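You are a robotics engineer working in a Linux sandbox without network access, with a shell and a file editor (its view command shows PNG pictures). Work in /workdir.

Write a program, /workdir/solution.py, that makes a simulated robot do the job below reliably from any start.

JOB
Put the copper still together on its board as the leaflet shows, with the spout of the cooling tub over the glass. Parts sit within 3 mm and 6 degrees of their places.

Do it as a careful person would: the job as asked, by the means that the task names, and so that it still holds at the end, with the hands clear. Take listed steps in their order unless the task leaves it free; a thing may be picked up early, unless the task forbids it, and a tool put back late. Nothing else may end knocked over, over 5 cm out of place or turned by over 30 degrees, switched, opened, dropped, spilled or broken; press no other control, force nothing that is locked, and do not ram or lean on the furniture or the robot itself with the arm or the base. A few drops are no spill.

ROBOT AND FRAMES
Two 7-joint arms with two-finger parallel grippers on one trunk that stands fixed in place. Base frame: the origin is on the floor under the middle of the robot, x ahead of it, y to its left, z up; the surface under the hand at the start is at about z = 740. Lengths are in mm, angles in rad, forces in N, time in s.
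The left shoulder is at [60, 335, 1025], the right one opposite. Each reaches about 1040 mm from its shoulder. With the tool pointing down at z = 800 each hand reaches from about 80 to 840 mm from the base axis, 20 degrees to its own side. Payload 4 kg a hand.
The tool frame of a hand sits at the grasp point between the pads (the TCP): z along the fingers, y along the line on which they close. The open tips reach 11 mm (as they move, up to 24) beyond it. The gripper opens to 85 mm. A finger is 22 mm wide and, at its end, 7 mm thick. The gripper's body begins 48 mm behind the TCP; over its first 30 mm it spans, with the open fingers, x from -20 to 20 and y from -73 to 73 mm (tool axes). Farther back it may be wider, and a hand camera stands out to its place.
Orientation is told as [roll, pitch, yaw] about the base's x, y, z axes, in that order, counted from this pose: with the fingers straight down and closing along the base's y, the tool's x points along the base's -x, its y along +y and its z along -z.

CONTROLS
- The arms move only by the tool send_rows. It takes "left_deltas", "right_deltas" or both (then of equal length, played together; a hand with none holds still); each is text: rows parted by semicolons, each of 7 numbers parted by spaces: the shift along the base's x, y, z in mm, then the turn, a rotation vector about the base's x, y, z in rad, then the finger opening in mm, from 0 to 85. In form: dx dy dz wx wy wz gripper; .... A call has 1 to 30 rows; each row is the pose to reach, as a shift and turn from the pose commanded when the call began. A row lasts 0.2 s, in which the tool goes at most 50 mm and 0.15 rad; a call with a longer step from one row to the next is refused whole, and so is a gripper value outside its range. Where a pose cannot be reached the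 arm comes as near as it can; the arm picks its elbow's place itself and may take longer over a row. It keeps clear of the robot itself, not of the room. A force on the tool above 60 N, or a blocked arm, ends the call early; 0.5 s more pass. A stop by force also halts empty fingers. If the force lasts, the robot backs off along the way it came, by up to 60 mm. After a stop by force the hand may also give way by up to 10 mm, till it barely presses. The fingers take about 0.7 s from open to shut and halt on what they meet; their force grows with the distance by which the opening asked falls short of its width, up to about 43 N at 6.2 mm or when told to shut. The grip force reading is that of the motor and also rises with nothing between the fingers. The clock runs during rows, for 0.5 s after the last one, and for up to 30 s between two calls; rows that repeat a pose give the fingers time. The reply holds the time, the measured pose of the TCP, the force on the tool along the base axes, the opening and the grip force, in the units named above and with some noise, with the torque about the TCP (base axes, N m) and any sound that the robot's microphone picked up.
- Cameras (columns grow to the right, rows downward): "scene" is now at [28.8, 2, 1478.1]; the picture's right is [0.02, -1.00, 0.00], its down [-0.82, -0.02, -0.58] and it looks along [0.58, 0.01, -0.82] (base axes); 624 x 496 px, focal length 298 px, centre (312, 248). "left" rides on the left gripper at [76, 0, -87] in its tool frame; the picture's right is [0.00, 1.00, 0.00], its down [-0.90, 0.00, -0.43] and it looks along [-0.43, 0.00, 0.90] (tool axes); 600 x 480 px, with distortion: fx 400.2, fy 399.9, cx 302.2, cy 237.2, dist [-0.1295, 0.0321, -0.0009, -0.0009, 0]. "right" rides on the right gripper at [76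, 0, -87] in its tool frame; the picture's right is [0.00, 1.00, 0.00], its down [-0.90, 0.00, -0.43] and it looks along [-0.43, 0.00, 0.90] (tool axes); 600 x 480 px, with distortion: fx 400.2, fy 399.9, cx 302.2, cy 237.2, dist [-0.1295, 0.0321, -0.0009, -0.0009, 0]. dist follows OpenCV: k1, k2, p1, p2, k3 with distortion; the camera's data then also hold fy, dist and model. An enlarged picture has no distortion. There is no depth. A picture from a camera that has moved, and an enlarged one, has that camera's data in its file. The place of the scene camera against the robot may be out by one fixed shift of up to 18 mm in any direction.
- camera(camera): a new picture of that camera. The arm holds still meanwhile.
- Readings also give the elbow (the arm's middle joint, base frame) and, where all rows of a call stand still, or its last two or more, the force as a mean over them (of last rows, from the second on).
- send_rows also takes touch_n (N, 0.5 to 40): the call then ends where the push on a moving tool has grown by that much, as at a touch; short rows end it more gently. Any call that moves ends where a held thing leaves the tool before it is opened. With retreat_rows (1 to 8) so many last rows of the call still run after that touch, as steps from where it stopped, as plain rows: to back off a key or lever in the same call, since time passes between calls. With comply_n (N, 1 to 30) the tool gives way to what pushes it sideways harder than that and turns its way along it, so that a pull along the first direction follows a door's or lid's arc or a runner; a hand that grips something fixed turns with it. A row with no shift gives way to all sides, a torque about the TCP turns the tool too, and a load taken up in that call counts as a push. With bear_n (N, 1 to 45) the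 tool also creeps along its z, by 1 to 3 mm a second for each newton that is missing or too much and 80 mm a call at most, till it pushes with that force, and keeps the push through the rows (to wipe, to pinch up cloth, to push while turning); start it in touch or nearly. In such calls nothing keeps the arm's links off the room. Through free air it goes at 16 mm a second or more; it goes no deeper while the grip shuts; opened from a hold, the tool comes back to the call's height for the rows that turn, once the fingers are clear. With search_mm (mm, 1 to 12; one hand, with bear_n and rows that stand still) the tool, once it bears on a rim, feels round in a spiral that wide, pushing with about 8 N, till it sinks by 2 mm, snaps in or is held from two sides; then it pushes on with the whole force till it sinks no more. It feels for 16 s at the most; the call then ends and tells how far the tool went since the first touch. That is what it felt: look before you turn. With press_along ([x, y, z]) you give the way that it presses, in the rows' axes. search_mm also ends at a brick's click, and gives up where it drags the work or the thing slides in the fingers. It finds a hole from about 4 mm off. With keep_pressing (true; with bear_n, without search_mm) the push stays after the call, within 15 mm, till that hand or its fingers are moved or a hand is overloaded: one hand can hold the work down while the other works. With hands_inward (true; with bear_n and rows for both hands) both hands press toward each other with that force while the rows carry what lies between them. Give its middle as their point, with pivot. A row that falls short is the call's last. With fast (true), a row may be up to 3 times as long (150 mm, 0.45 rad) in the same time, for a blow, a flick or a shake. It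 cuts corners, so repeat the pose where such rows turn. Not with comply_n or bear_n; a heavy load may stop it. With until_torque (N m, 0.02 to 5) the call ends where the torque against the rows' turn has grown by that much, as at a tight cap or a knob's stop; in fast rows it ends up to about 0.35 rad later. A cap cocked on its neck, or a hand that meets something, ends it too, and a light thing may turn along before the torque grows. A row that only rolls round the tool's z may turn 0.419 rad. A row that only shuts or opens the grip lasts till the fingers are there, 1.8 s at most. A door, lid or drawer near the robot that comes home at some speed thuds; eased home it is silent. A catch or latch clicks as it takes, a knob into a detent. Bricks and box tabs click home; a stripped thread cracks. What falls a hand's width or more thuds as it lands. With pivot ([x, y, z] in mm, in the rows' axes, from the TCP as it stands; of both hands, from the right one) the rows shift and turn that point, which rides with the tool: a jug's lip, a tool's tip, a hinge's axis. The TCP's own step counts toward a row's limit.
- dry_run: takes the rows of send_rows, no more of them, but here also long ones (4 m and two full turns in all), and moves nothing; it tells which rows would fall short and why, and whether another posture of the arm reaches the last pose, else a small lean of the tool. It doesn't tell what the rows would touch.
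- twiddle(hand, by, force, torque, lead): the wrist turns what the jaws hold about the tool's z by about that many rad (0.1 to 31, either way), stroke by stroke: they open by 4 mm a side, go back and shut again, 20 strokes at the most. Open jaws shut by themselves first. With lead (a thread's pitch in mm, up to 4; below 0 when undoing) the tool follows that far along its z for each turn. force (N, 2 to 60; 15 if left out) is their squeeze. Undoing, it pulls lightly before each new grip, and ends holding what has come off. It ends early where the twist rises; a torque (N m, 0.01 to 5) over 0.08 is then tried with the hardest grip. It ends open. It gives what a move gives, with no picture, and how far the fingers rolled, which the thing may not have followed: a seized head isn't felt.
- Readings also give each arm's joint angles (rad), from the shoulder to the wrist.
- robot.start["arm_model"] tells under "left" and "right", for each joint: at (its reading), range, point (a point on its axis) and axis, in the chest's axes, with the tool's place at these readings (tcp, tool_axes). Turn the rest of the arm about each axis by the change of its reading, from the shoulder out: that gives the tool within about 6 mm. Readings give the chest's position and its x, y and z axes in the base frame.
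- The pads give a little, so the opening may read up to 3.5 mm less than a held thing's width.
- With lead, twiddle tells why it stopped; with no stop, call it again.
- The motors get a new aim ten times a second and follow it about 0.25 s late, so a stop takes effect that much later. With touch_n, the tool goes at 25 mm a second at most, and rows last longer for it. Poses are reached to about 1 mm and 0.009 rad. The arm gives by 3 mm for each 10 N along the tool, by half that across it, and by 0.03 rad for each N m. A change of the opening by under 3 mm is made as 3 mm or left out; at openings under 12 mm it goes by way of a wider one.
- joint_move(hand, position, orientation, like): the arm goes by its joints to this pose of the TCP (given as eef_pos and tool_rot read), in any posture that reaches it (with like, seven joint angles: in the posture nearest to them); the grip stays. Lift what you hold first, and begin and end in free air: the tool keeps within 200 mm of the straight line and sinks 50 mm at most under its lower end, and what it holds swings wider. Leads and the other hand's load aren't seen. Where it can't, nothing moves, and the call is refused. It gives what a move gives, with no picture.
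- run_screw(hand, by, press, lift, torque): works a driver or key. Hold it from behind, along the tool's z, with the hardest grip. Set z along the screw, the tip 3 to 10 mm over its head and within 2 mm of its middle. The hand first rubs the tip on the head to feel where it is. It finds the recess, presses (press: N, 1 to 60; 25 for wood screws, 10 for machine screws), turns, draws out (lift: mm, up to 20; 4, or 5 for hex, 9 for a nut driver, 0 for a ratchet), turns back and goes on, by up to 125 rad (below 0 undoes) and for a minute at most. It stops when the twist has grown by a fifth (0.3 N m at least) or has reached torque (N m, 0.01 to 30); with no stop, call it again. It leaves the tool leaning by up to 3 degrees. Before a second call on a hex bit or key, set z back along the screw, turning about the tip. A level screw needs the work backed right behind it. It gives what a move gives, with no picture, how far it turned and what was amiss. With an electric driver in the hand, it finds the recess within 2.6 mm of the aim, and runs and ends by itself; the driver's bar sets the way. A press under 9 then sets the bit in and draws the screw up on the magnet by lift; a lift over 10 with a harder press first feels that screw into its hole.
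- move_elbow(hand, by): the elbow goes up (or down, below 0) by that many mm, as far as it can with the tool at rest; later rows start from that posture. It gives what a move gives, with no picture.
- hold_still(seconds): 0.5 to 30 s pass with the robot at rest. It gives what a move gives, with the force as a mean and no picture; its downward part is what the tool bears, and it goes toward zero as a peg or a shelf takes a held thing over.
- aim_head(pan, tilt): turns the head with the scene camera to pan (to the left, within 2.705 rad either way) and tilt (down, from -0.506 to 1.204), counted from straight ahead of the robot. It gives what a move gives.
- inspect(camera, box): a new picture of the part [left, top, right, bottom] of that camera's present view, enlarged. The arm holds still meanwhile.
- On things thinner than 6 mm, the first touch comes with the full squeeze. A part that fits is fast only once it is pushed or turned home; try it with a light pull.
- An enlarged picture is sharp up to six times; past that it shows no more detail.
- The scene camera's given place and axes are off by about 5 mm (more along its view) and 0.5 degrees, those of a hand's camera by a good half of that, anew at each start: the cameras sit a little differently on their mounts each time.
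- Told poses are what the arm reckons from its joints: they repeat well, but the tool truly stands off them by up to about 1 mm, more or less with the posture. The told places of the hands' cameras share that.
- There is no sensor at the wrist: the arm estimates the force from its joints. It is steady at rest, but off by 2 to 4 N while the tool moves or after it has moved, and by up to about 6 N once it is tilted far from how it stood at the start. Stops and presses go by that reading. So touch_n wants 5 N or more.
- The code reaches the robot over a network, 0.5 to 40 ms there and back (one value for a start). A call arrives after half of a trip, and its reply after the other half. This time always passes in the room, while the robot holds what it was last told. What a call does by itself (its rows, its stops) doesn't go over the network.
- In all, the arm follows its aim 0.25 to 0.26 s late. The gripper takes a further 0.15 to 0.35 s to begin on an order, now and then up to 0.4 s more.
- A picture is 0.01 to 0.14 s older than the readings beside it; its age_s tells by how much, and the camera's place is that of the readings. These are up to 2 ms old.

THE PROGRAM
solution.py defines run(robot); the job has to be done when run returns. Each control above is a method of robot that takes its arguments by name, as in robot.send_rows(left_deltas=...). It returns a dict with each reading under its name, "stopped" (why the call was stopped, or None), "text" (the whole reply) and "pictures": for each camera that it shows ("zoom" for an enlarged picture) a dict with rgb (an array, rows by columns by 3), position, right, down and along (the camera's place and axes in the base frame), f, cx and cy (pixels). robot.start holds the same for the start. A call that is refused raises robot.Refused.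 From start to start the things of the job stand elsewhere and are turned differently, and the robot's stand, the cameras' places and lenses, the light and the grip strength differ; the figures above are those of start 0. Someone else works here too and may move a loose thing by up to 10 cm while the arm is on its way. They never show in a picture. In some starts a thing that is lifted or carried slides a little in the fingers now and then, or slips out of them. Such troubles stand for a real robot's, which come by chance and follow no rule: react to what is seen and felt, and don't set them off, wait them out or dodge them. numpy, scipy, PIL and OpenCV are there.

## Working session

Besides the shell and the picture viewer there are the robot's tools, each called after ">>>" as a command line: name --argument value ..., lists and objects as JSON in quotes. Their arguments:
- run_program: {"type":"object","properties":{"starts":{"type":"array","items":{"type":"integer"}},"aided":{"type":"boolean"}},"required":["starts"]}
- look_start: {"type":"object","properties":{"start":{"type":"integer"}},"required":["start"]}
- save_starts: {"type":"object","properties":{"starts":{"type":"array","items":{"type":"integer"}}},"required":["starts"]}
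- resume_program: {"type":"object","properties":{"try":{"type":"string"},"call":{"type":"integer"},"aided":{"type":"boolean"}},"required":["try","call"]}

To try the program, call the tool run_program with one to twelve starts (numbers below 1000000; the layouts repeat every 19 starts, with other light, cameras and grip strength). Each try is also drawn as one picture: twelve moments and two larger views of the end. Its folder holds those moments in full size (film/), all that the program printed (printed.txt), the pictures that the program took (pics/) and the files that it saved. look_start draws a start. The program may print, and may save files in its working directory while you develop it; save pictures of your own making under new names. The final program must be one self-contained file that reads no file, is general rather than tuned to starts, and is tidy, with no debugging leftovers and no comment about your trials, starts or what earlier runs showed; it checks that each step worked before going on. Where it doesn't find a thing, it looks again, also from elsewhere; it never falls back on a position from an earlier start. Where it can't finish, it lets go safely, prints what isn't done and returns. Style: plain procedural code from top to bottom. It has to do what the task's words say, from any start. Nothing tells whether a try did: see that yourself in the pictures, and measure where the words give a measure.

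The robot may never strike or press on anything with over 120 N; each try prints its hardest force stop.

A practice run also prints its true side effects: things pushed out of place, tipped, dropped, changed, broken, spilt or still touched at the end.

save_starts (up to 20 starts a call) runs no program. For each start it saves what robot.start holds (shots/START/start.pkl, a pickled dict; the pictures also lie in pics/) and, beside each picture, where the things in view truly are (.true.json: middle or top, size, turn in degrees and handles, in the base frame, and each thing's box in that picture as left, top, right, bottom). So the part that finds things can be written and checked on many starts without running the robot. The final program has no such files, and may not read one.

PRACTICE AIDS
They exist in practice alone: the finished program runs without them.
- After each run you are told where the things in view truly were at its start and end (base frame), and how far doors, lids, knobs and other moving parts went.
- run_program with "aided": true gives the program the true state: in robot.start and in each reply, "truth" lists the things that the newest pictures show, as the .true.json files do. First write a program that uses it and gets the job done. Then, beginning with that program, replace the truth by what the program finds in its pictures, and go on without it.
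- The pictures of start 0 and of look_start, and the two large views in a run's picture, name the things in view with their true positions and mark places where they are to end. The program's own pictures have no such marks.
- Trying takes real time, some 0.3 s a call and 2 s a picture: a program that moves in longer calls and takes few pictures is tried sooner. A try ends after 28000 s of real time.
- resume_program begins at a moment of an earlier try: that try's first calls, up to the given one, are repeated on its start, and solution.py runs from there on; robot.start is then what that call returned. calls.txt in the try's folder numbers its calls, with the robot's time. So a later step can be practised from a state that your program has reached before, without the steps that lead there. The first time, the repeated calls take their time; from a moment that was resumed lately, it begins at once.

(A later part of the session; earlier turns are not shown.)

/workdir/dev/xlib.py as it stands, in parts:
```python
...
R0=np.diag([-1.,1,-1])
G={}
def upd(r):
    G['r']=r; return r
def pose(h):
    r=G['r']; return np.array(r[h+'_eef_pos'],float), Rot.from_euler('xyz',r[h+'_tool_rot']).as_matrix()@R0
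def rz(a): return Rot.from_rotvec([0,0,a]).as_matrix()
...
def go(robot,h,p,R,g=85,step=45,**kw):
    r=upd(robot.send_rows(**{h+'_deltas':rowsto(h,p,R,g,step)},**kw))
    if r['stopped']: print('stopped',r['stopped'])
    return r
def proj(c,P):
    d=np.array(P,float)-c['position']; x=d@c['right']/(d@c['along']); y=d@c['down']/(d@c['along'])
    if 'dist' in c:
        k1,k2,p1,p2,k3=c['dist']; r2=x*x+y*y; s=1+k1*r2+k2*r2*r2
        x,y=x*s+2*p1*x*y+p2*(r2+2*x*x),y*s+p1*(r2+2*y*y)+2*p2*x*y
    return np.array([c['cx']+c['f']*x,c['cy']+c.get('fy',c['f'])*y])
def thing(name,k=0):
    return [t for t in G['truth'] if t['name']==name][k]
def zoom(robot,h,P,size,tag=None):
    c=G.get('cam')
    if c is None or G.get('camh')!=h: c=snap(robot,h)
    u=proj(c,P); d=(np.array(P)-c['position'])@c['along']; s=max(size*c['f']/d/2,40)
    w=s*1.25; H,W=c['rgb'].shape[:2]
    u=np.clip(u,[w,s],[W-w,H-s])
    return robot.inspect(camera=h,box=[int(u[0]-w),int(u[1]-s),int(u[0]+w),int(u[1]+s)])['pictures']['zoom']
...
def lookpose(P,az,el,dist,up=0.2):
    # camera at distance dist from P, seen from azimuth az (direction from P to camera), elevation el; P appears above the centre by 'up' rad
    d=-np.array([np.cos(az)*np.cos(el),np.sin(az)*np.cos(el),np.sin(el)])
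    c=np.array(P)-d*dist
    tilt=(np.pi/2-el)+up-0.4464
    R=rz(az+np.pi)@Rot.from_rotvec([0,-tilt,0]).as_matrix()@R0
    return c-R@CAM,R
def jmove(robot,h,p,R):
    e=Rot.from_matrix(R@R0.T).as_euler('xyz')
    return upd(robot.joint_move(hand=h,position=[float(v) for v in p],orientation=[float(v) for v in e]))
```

View /workdir/pics/a.png

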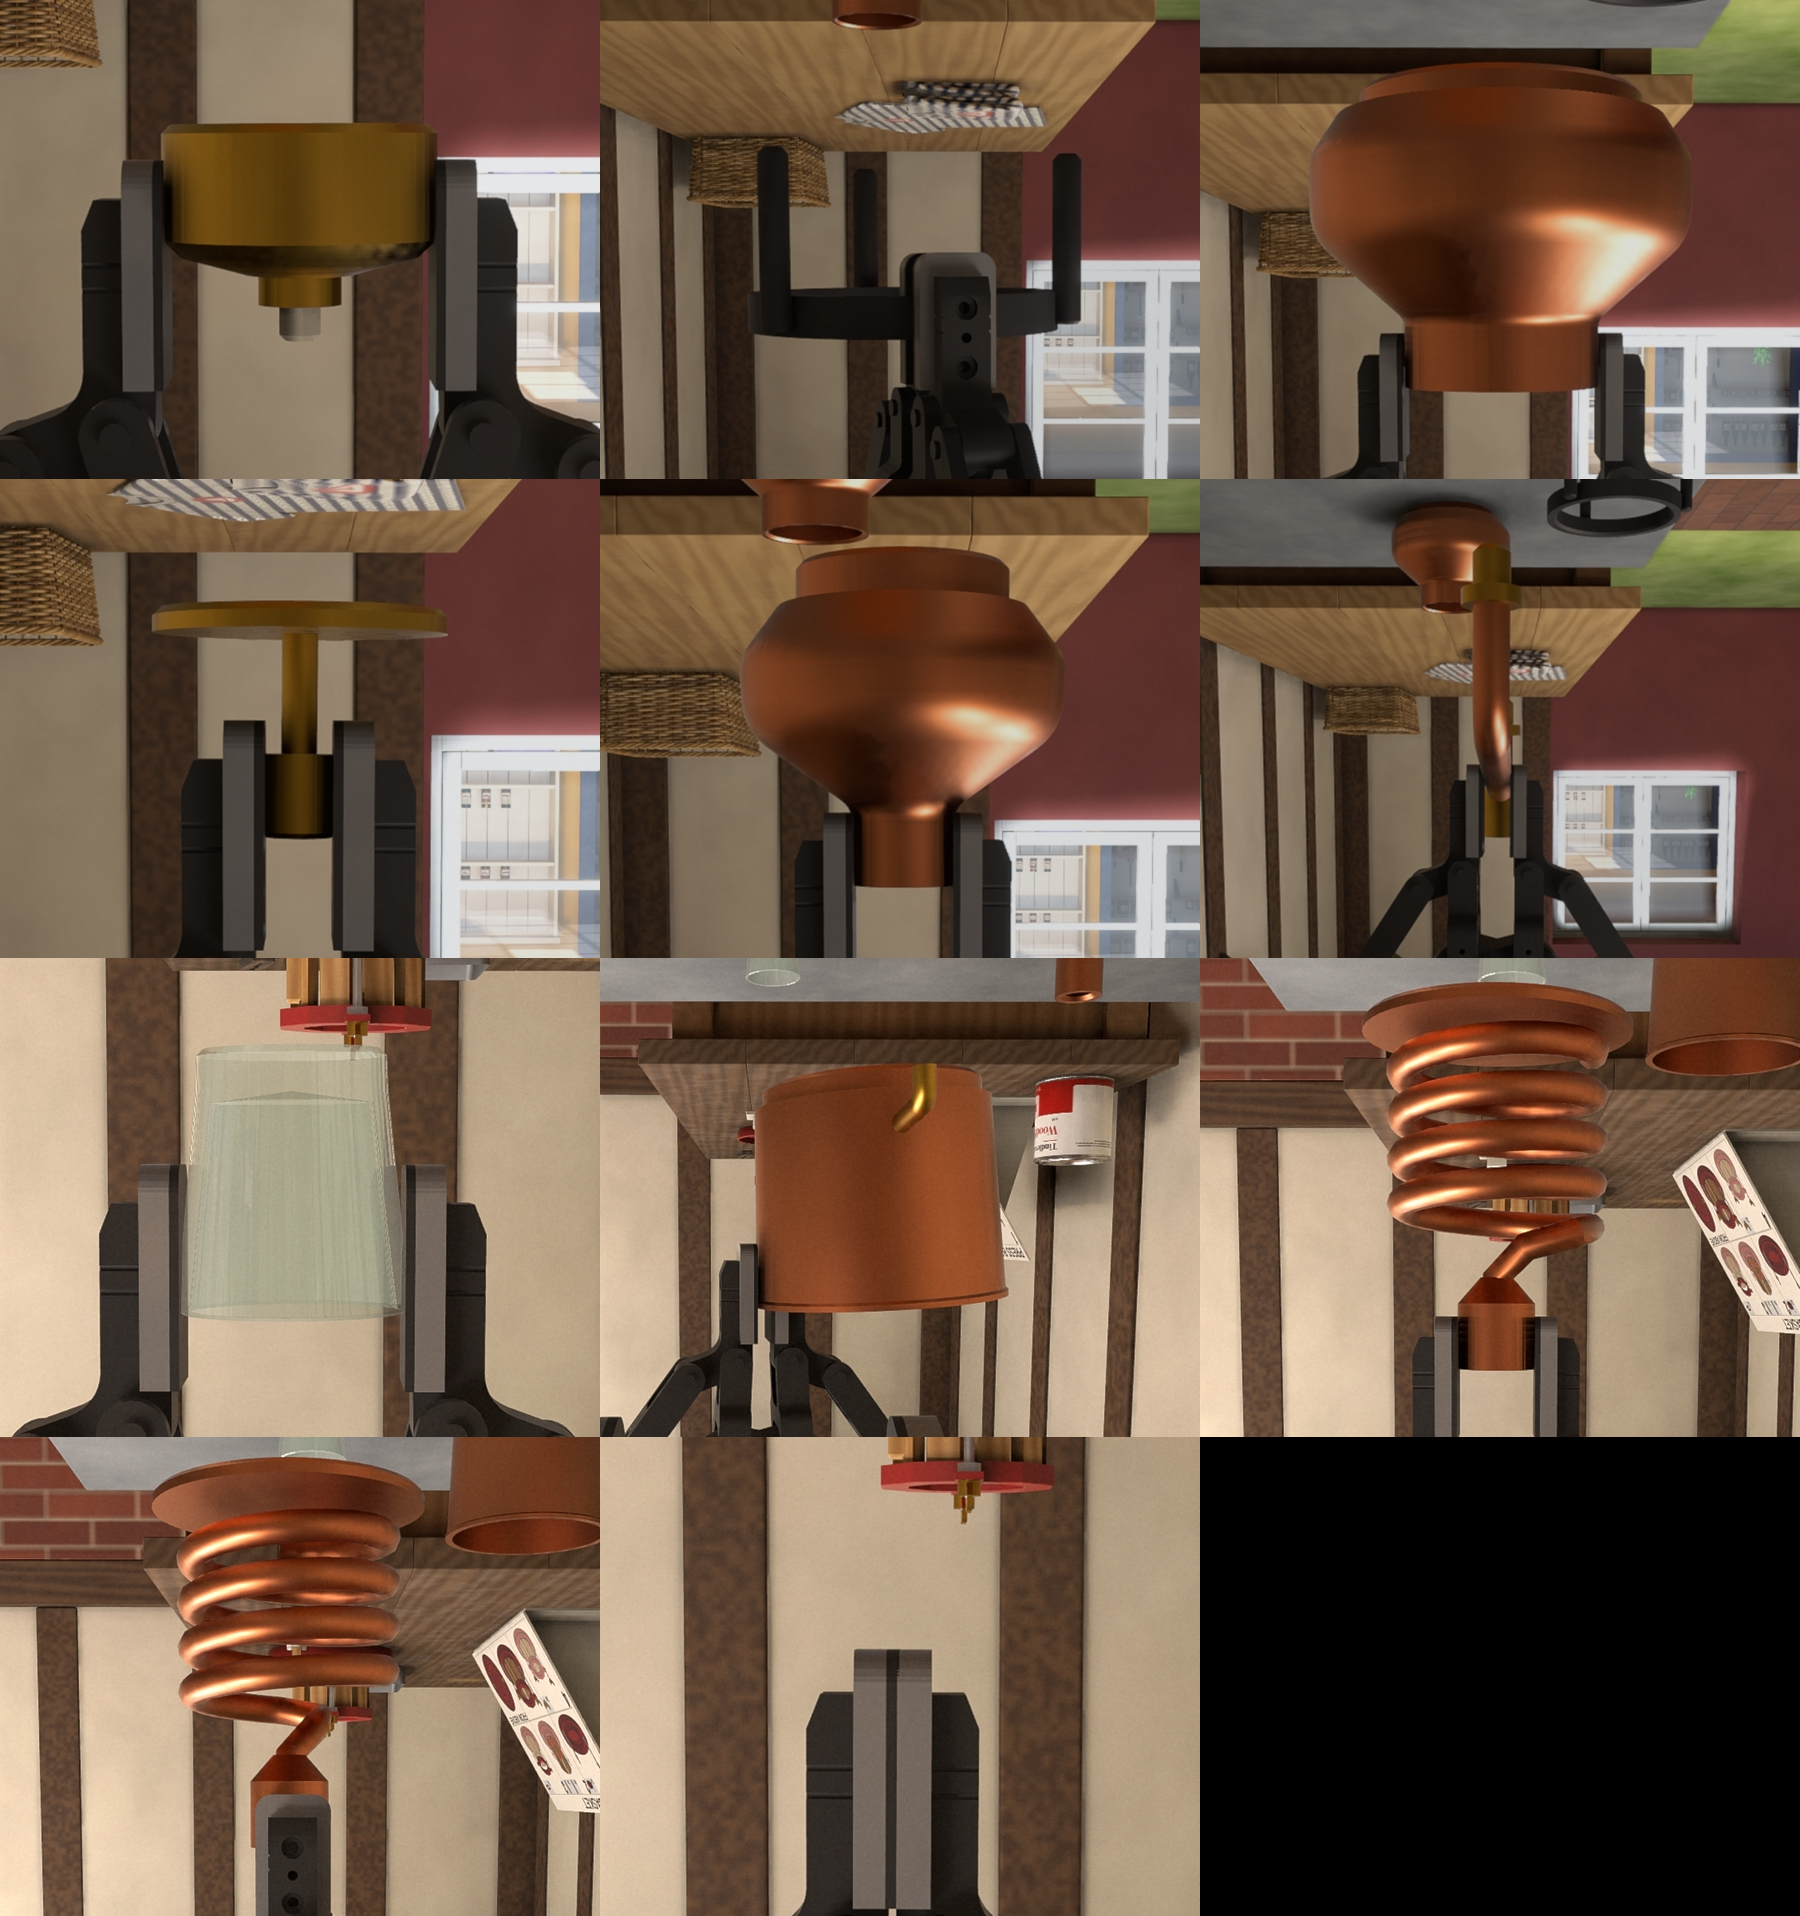

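View /workdir/pics/b.png

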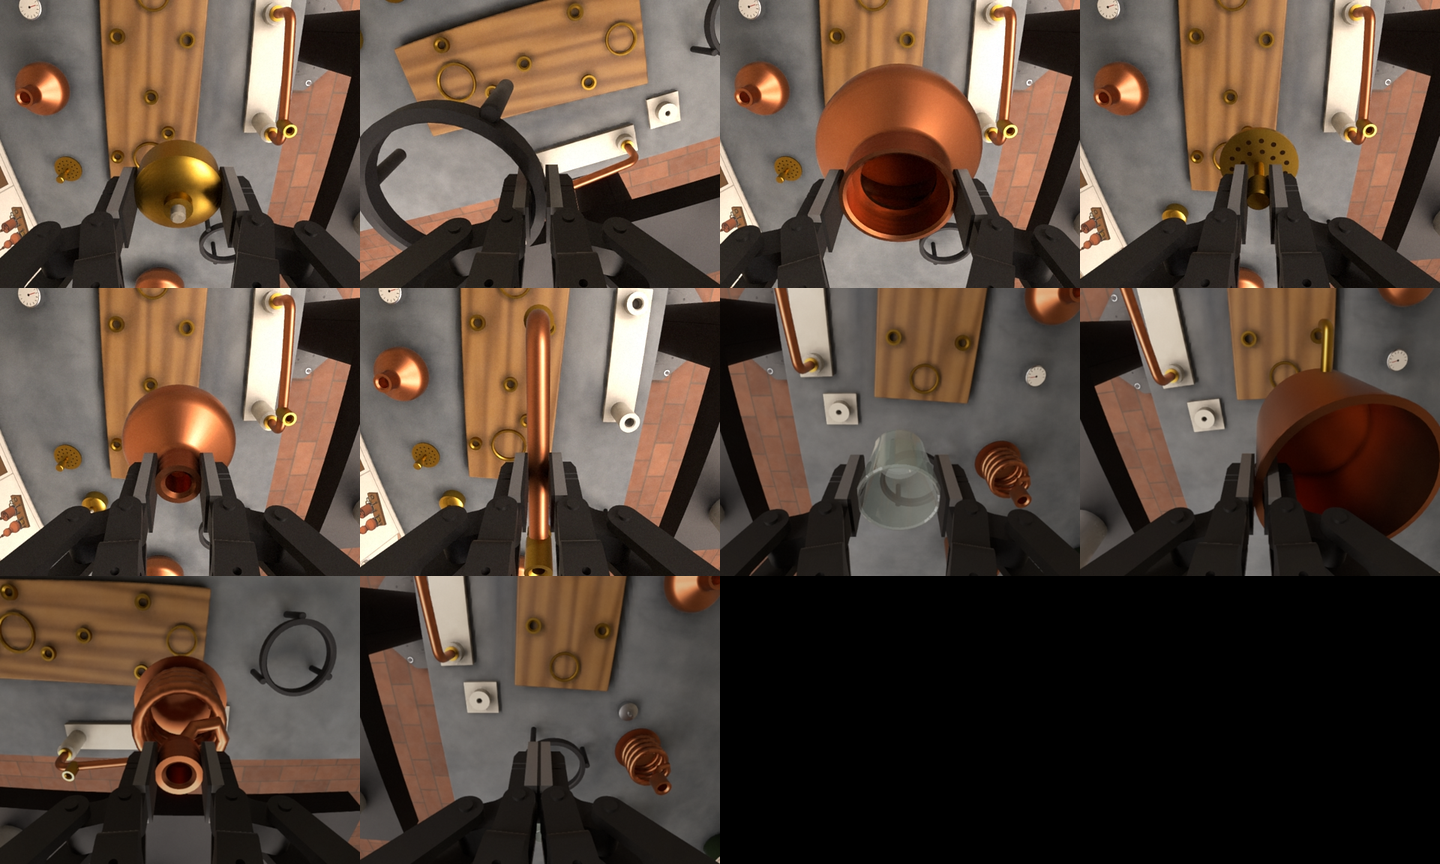

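```bash
cd /workdir; P=runs/006_start12; ls $P/film; tail -22 $P/calls.txt; python3 - <<'E'
from PIL import Image
P='/workdir/runs/006_start12'
import glob
fs=sorted(glob.glob(P+'/film/*.png'))[-3:]
W=Image.new('RGB',(1800,600))
for i,f in enumerate(fs):
    im=Image.open(f); print(im.size); W.paste(im.crop((230,130,430,330)).resize((600,600),Image.LANCZOS),(600*i,0))
W.save('/workdir/pics/a.png')
E
```

```text
00_0s.png
01_20s.png
02_40s.png
03_54s.png
04_72s.png
05_93s.png
06_111s.png
07_137s.png
08_161s.png
09_181s.png
10_214s.png
11_247s.png
129 217.8 s send_rows
130 218.8 s hold_still
131 220.9 s send_rows
132 221.0 s inspect
133 223.9 s send_rows
134 224.0 s inspect
135 224.0 s camera
136 227.1 s send_rows
137 228.6 s send_rows
138 229.6 s send_rows
139 231.3 s send_rows
140 233.4 s send_rows
141 235.5 s joint_move
142 237.4 s send_rows
143 238.8 s send_rows
144 239.5 s send_rows
145 241.4 s send_rows
146 243.6 s send_rows
147 244.6 s hold_still
148 246.5 s send_rows
149 246.6 s inspect
150 246.6 s camera
(640, 400)
(640, 400)
(640, 400)
```

View /workdir/pics/a.png

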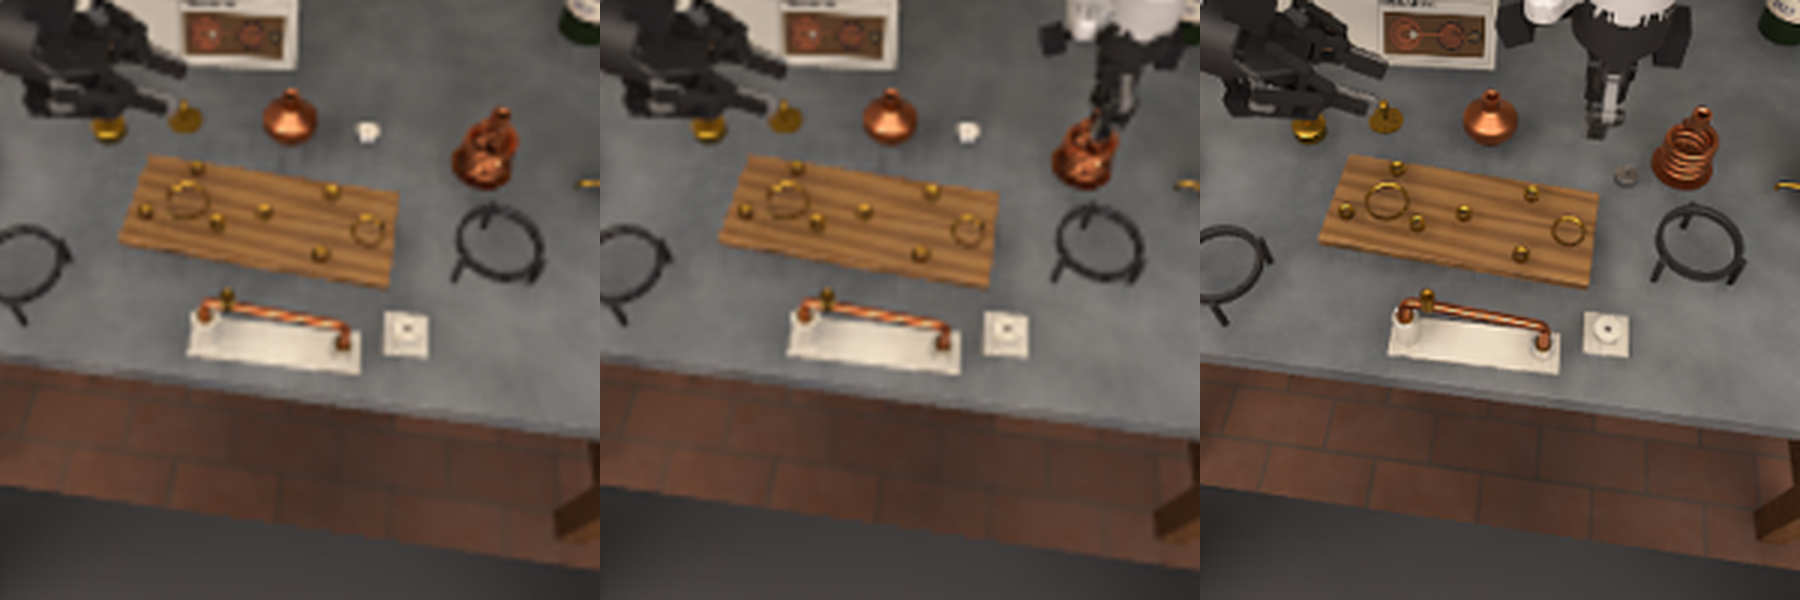

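```bash
cd /workdir; cat > solution.py <<'E'
import sys; sys.path.insert(0,'/workdir/dev')
from xlib import *
def run(robot):
    upd(robot.start); h='right'
    def st(tag):
        r=robot.camera(camera='scene'); print(tag,pose(h)[0],G['r']['time'],[(x['centre'],x['tilt'],x['yaw']) for x in r['truth'] if 'dial' in x['name']])
    st('start')
    P=np.array([658,-50,775.]); R=rz(-np.pi/2)@R0
    jmove(robot,h,P+[0,0,170],R); st('above'); go(robot,h,P+[0,0,70],R,55); st('70'); robot.camera(camera=h)
    go(robot,h,P+[0,0,30],R,55,step=20); st('30')
    go(robot,h,P,R,55,step=20); st('0'); robot.camera(camera=h)
    for w in (45,38,33,0):
        r=upd(robot.send_rows(right_deltas='0 0 0 0 0 0 %g'%w)); st(w); print(r['right_gripper_width'])
    robot.camera(camera=h)
E
```

```text
(no output)
```

>>> resume_program --try "runs/006_start12" --call 140 --aided true

```text
start 12: the program ran to its end; ended at 244 s after 20 calls; force stops 0; side effects: none; picture: runs/007_start12/film.png
truly, at the start (base frame, mm): still board middle [511.0, 73.0, 753.0], turned -94.0 degrees; spirit burner middle [630.0, 300.0, 758.0], turned 81.0 degrees; iron tripod middle [388.0, 336.0, 767.0], turned 72.0 degrees; iron tripod middle [493.0, -207.0, 767.0], turned 5.0 degrees; copper boiler middle [517.0, 503.0, 783.0], turned 25.0 degrees; brass sieve middle [665.0, 201.0, 759.0], turned -146.0 degrees; onion head middle [662.0, 55.0, 777.0], turned 9.0 degrees; tasting glass middle [477.0, -375.0, 762.0], turned 81.0 degrees; cooling tub middle [609.0, -383.0, 781.0], turned 83.0 degrees; copper coil middle [639.0, -204.0, 792.0], turned -6.0 degrees; swan neck middle [348.0, 36.0, 799.0], turned -89.0 degrees; dial thermometer middle [658.0, -50.0,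 754.0], turned 26.0 degrees; pipe rest middle [348.0, 36.0, 768.0], turned -89.0 degrees; thermometer rest middle [380.0, -110.0, 749.0], turned -90.0 degrees; leaflet middle [865.0, 278.0, 873.0], turned -86.0 degrees
truly, at the end (base frame, mm): 
start [ 638.8 -203.8 1021.7] 233.4 [([658.0, -50.0, 754.0], 0, 26.0)]
above [658.4 -51.3 945. ] 235.6 [([658.0, -50.0, 754.0], 0, 26.0)]
70 [657.9 -48.3 845.8] 237.5 [([658.0, -50.0, 754.0], 0, 26.0)]
30 [657.9 -50.  804.4] 238.8 [([610.0, -126.0, 754.0], 180, -91.0)]
0 [657.8 -50.2 774.7] 239.8 []
45 [657.8 -50.1 775. ] 241.0 []
45.1
38 [657.8 -50.1 775. ] 242.0 []
38.5
33 [657.8 -50.1 775. ] 243.0 []
33.3
0 [657.8 -50.1 775. ] 244.4 []
0.0
```

```bash
cd /workdir; cat > dev/rect.py <<'E'
import json,numpy as np,cv2
def load(f):
    c=json.load(open(f[:-4]+'.json')); c={k:(np.array(v) if isinstance(v,list) else v) for k,v in c.items()}
    c['rgb']=cv2.imread(f)[:,:,::-1].copy(); return c
def proj(c,P):
    d=P-c['position']; z=d@c['along']; return np.stack([c['cx']+c['f']*(d@c['right'])/z,c['cy']+c['f']*(d@c['down'])/z],-1)
def rect(c,O,ur,zr,s,u=None,v=np.array([0,0,1.]),gain=1.0):
    O=np.array(O,float)
    if u is None:
        d=O-c['position']; u=np.array([d[1],-d[0],0]); u/=np.linalg.norm(u)
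    U,Z=np.meshgrid(np.arange(ur[0],ur[1],1/s),np.arange(zr[1],zr[0],-1/s))
    p=proj(c,O+U[...,None]*u+Z[...,None]*v).astype(np.float32)
    im=cv2.remap(c['rgb'],p[...,0],p[...,1],cv2.INTER_CUBIC)
    im=(255*(im/255.)**0.7).astype(np.uint8)
    g=im.copy()
    for a in range(int(np.ceil(ur[0]/5))*5,int(ur[1]),5):
        x=int(round((a-ur[0])*s)); cv2.line(g,(x,0),(x,g.shape[0]),(0,255,255) if a%10==0 else (0,120,255),1)
        if a%10==0: cv2.putText(im,str(a),(x+2,12),0,0.4,(255,255,0),1); cv2.putText(g,str(a),(x+2,12),0,0.4,(255,255,0),1)
    for a in range(int(np.ceil(zr[0]/5))*5,int(zr[1]),5):
        y=int(round((zr[1]-a)*s)); cv2.line(g,(0,y),(g.shape[1],y),(0,255,255) if a%10==0 else (0,120,255),1)
        if a%10==0: cv2.putText(im,str(a),(2,y-2),0,0.4,(255,255,0),1); cv2.putText(g,str(a),(2,y-2),0,0.4,(255,255,0),1)
    return (im*0.65+g*0.35).astype(np.uint8)
def mont(ims,cols,out):
    w=max(i.shape[1] for i in ims);h=max(i.shape[0] for i in ims)
    W=np.zeros((h*((len(ims)+cols-1)//cols),w*cols,3),np.uint8)
    for k,i in enumerate(ims): W[h*(k//cols):h*(k//cols)+i.shape[0],w*(k%cols):w*(k%cols)+i.shape[1]]=i
    cv2.imwrite(out,W[:,:,::-1])
E
cd dev; python3 - <<'E'
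from rect import *
P='/workdir/runs/006_start12/pics/'
L=lambda n: load(P+'%03d_zoom.png'%n)
print(L(13)['position'],L(126)['position'])
ims=[rect(L(13),[470,60,972.5],(-32,32),(-8,46),9.5),
rect(L(70),[470,60,956.5],(-32,32),(-8,46),9.5),
rect(L(126),[470,-60,957.5],(-32,32),(-5,49),9.5),
rect(L(51),[470,60,909.5],(-61,61),(-8,94),5),
rect(L(88),[470,60,919],(-47,47),(-4,78),6.3),
rect(L(160),[469,-60,888],(-50,50),(-4,108),4.6)]
mont(ims,3,'/workdir/pics/a.png')
E
```

```text
[ 470.  -270.4  975.1] [470.8 269.5 975.3]
```

View /workdir/pics/a.png

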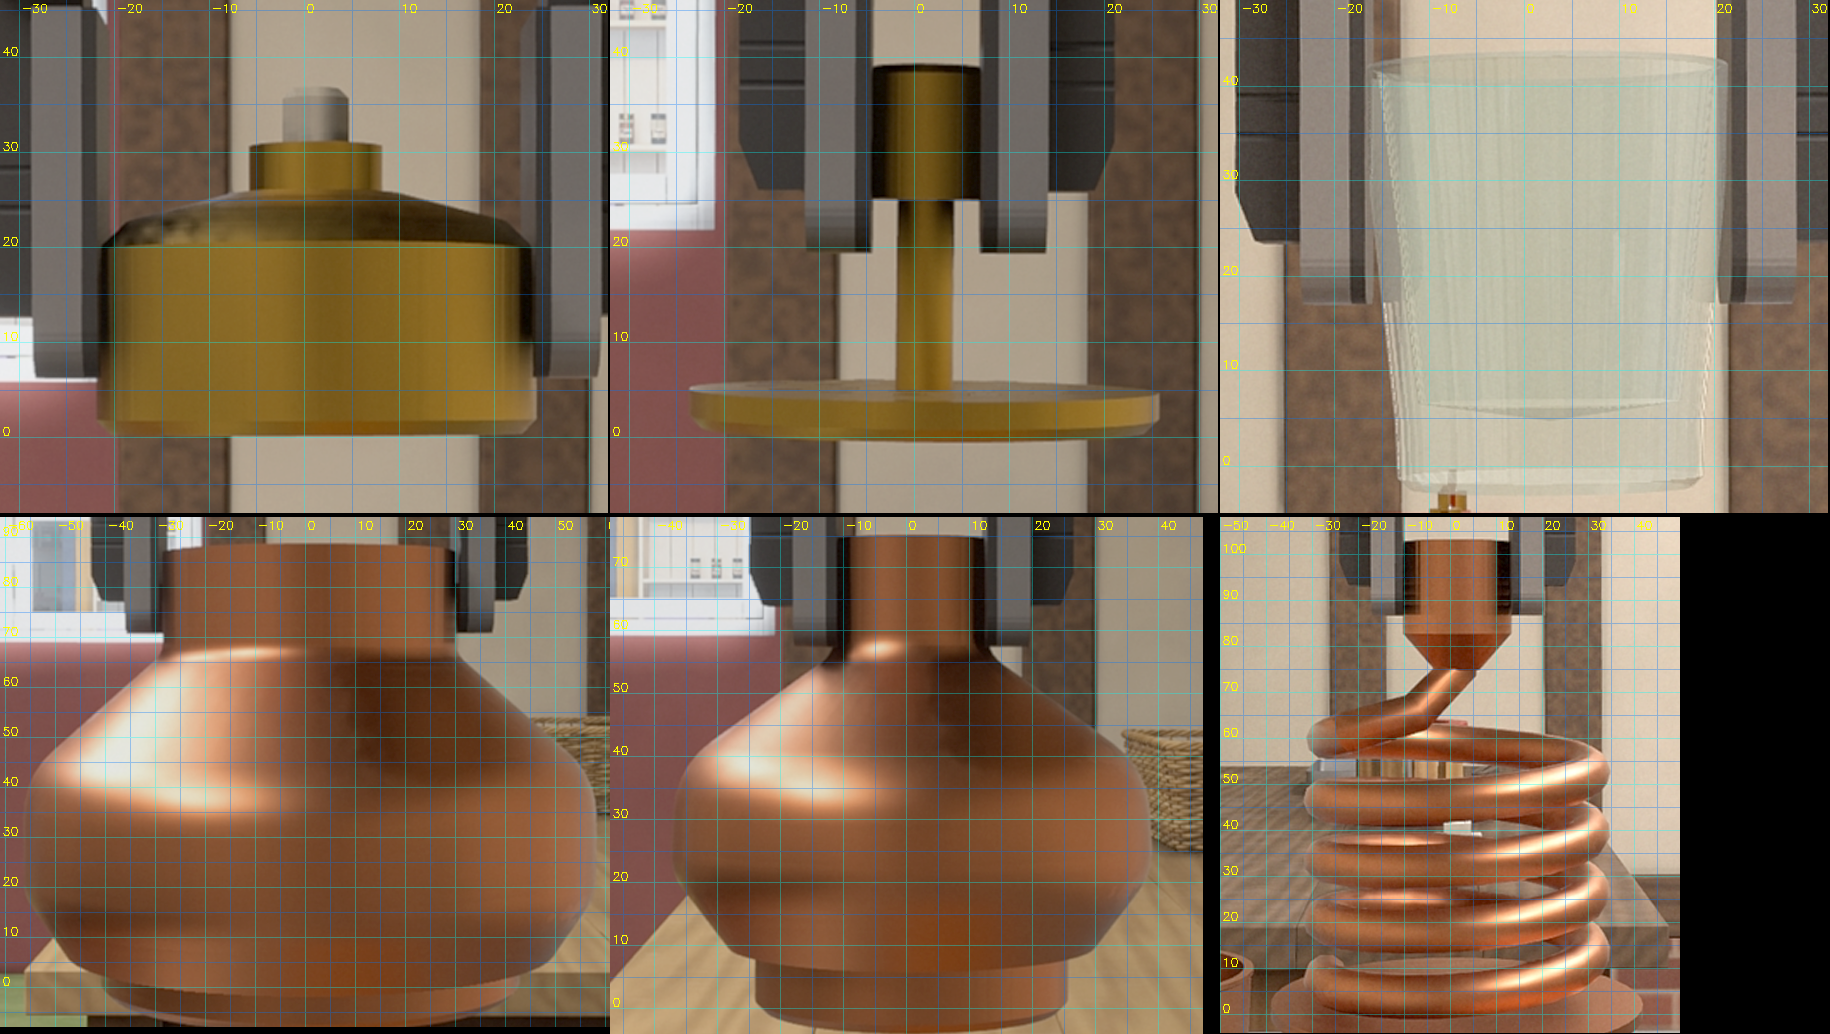

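```bash
cd /workdir; cat > solution.py <<'E'
import sys; sys.path.insert(0,'/workdir/dev')
from xlib import *
def run(robot):
    upd(robot.start); G['truth']=robot.start['truth']; out=[]
    d=np.radians
    def grip(h,w):
        r=upd(robot.send_rows(**{h+'_deltas':'0 0 0 0 0 0 %g;0 0 0 0 0 0 %g;0 0 0 0 0 0 %g'%(w,w,w)})); return r[h+'_gripper_width'],r[h+'_gripper_force']
    def show(h,name,k,off,z,yaw,w0,size,dz=0,turns=(0,)):
        o='left' if h=='right' else 'right'; s=1 if h=='left' else -1
        t=thing(name,k); a=d(t['yaw']); c=np.array(t['centre'])
        P=c+rz(a)@np.array([off[0],off[1],0]); P[2]=740+z
        R=rz(a+yaw if yaw is not None else s*np.pi/2)@R0
        az=np.arctan2(P[1]-s*335,P[0]-60)
        psi=(np.arctan2(-R[1,0],-R[0,0])-az)%(2*np.pi)
        if yaw is not None and abs(psi-np.pi)>np.pi/2: R=rz(np.pi)@R
        jmove(robot,h,P+[0,0,170],R); go(robot,h,P+[0,0,70],R,w0); go(robot,h,P,R,w0,step=20); go(robot,h,P,R,w0)
        print(name,'grip',grip(h,0),pose(h)[0]-P)
        go(robot,h,P+[0,0,150],R,0,step=20)
        S=np.array([470,s*60,975.])
        for tn in turns:
            # part's x axis along base x (+tn)
            best=None
            for e in (0,np.pi):
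                R2=rz(-a+e+tn)@R if yaw is not None else R
                ps=(np.arctan2(-R2[1,0],-R2[0,0])-np.arctan2(-s*275,410))%(2*np.pi)
                if best is None or abs(ps-np.pi)<best[0]: best=(abs(ps-np.pi),R2)
            R2=best[1]
            T=S+[0,0,dz]-(R2@R.T)@(c-P)
            go(robot,h,T,R2,0,step=30)
            zz=zoom(robot,o,S+[0,0,dz],size)
            tr=robot.camera(camera='scene')['truth']
            out.append((name,zz,pose(h),h,[x for x in tr if x['name']==name]))
            print('  now',[(x['centre'],x['yaw'],x['tilt'],x['foot_top_z']) for x in tr if x['name']==name],pose(h)[0])
        go(robot,h,P+[0,0,150],R,0,step=30); go(robot,h,P+[0,0,10],R,0,step=30); go(robot,h,P+[0,0,0.5],R,0,step=5)
        grip(h,w0); go(robot,h,P+[0,0,170],R,w0)
    p,R=lookpose([470,60,975],-np.pi/2,0,330,0.15); jmove(robot,'right',p,R)
    show('left','iron tripod',0,(-47.5,0),50,np.pi/2,40,120)
    show('left','swan neck',0,(0,0),100,0,40,160)
    for yaw in (np.pi/2,np.pi):
      for w in (85,45,12):
        go(robot,'left',[470,60,930],rz(yaw)@R0,w); grip('left',w); zz=zoom(robot,'right',[470,60,1010],220); out.append(('hand',zz,pose('left'),'left',G['r']['left_gripper_width']))
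    jmove(robot,'right',[450,-450,1050],rz(-1.5)@R0)
    p,R=lookpose([470,-60,975],np.pi/2,0,330,0.15); jmove(robot,'left',p,R)
    show('right','cooling tub',0,(-13.5,46),72,0,40,130,15)
    show('right','dial thermometer',0,(0,0),35,None,55,60)
    pickle.dump(out,open('views.pkl','wb'))
E
```

```text
(no output)
```

>>> run_program --starts '[8]' --aided true

```text
start 8: the program ran to its end; ended at 125 s after 77 calls; force stops 0; side effects: none; picture: runs/008_start8/film.png
truly, at the start (base frame, mm): still board middle [453.0, 2.0, 753.0], turned -92.0 degrees; spirit burner middle [437.0, 250.0, 758.0], turned 83.0 degrees; iron tripod middle [311.0, 324.0, 767.0], turned -171.0 degrees; iron tripod middle [351.0, -278.0, 767.0], turned 104.0 degrees; copper boiler middle [473.0, 463.0, 783.0], turned 109.0 degrees; brass sieve middle [592.0, 50.0, 759.0], turned -165.0 degrees; onion head middle [613.0, -128.0, 777.0], turned -74.0 degrees; tasting glass middle [416.0, -408.0, 762.0], turned -7.0 degrees; cooling tub middle [607.0, -400.0, 781.0], turned -156.0 degrees; copper coil middle [576.0, -255.0, 792.0], turned 103.0 degrees; swan neck middle [339.0, 38.0, 799.0], turned -90.0 degrees; dial thermometer middle [430.0, -503.0, 754.0], turned 47.0 degrees; pipe rest middle [339.0, 38.0, 768.0], turned -90.0 degrees; thermometer rest middle [330.0, -160.0, 749.0], turned -90.0 degrees; cider bottle middle [850.0, -530.0, 890.0], turned -129.0 degrees; cider bottle middle [880.0, -420.0, 890.0], turned -133.0 degrees
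truly, at the end (base frame, mm): still board middle [453.0, 2.0, 753.0], turned -92.0 degrees; spirit burner middle [437.0, 250.0, 758.0], turned 83.0 degrees; iron tripod middle [310.0, 323.0, 767.0], turned -171.0 degrees; iron tripod middle [351.0, -278.0, 767.0], turned 104.0 degrees; copper boiler middle [473.0, 463.0, 783.0], turned 109.0 degrees; brass sieve middle [592.0, 50.0, 759.0], turned -165.0 degrees; onion head middle [613.0, -128.0, 777.0], turned -74.0 degrees; tasting glass middle [416.0, -408.0, 762.0], turned -7.0 degrees; cooling tub middle [607.0, -402.0, 781.0], turned -156.0 degrees; copper coil middle [576.0, -255.0, 792.0], turned 103.0 degrees; swan neck middle [339.0, 38.0, 799.0], turned -90.0 degrees; dial thermometer middle [430.0, -504.0, 754.0], turned 47.0 degrees; pipe rest middle [339.0, 38.0, 768.0], turned -90.0 degrees; thermometer rest middle [330.0, -160.0, 749.0], turned -90.0 degrees; leaflet middle [774.0, 386.0, 873.0], turned -91.0 degrees; cider bottle middle [850.0, -530.0, 890.0], turned -129.0 degrees
iron tripod grip (8.1, 32.7) [ 0.38480382 -0.03063709  0.4       ]
  now [([469.0, 60.0, 973.0], 179.0, 0, [946.0, 1001.0]), ([351.0, -278.0, 767.0], 104.0, 0, [740.0, 794.0])] [517.2  59.6 997.2]
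swan neck grip (11.5, 32.8) [ 0.1 -0.2  0.5]
  now [([470.0, 60.0, 974.0], 0.0, 1, [923.0, 1025.0])] [ 470.2   59.5 1015.6]
cooling tub grip (5.3, 31.5) [0.35725074 1.53214637 2.2       ]
  now [([470.0, -63.0, 988.0], 180.0, 3, [943.0, 1032.0])] [ 483.8 -106.4 1020.3]
dial thermometer grip (30.1, 33.0) [ 0.1  0.1 -0.2]
  now [([471.0, -60.0, 974.0], 47.0, 0, [960.0, 988.0])] [470.4 -59.8 995.2]
```

```bash
cd /workdir/dev; python3 - <<'E'
from rect import *
import pickle
o=pickle.load(open('/workdir/runs/008_start8/views.pkl','rb'))
X=np.array([1.,0,0])
ims=[rect(o[1][1],[470,60,923.5],(-92,92),(-5,108),5,X),
rect(o[8][1],[470+13.5,-63,946.5],(-92,92),(-12,101),5,X),
np.hstack([rect(o[0][1],[469,60,946.5],(-62,62),(-5,62),5,X),np.zeros((335,10,3),np.uint8)]),
rect(o[9][1],[471,-60,960],(-30,30),(-5,35),9,X)]
mont(ims,2,'/workdir/pics/a.png')
ims=[rect(o[k][1],o[k][2][0],(-90,90) if k<5 else (-60,120),(-30,190),2.6,X) for k in (2,3,4,5,7)]
print([o[k][4] for k in range(2,8)])
mont(ims,4,'/workdir/pics/b.png')
E
python3 -c "
from PIL import Image
i=Image.open('/workdir/pics/b.png'); i.crop((0,0,i.width,i.height//2)).save('/workdir/pics/b.png')"
```

```text
[85.2, 45.3, 12.4, 84.9, 45.0, 12.1]
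```

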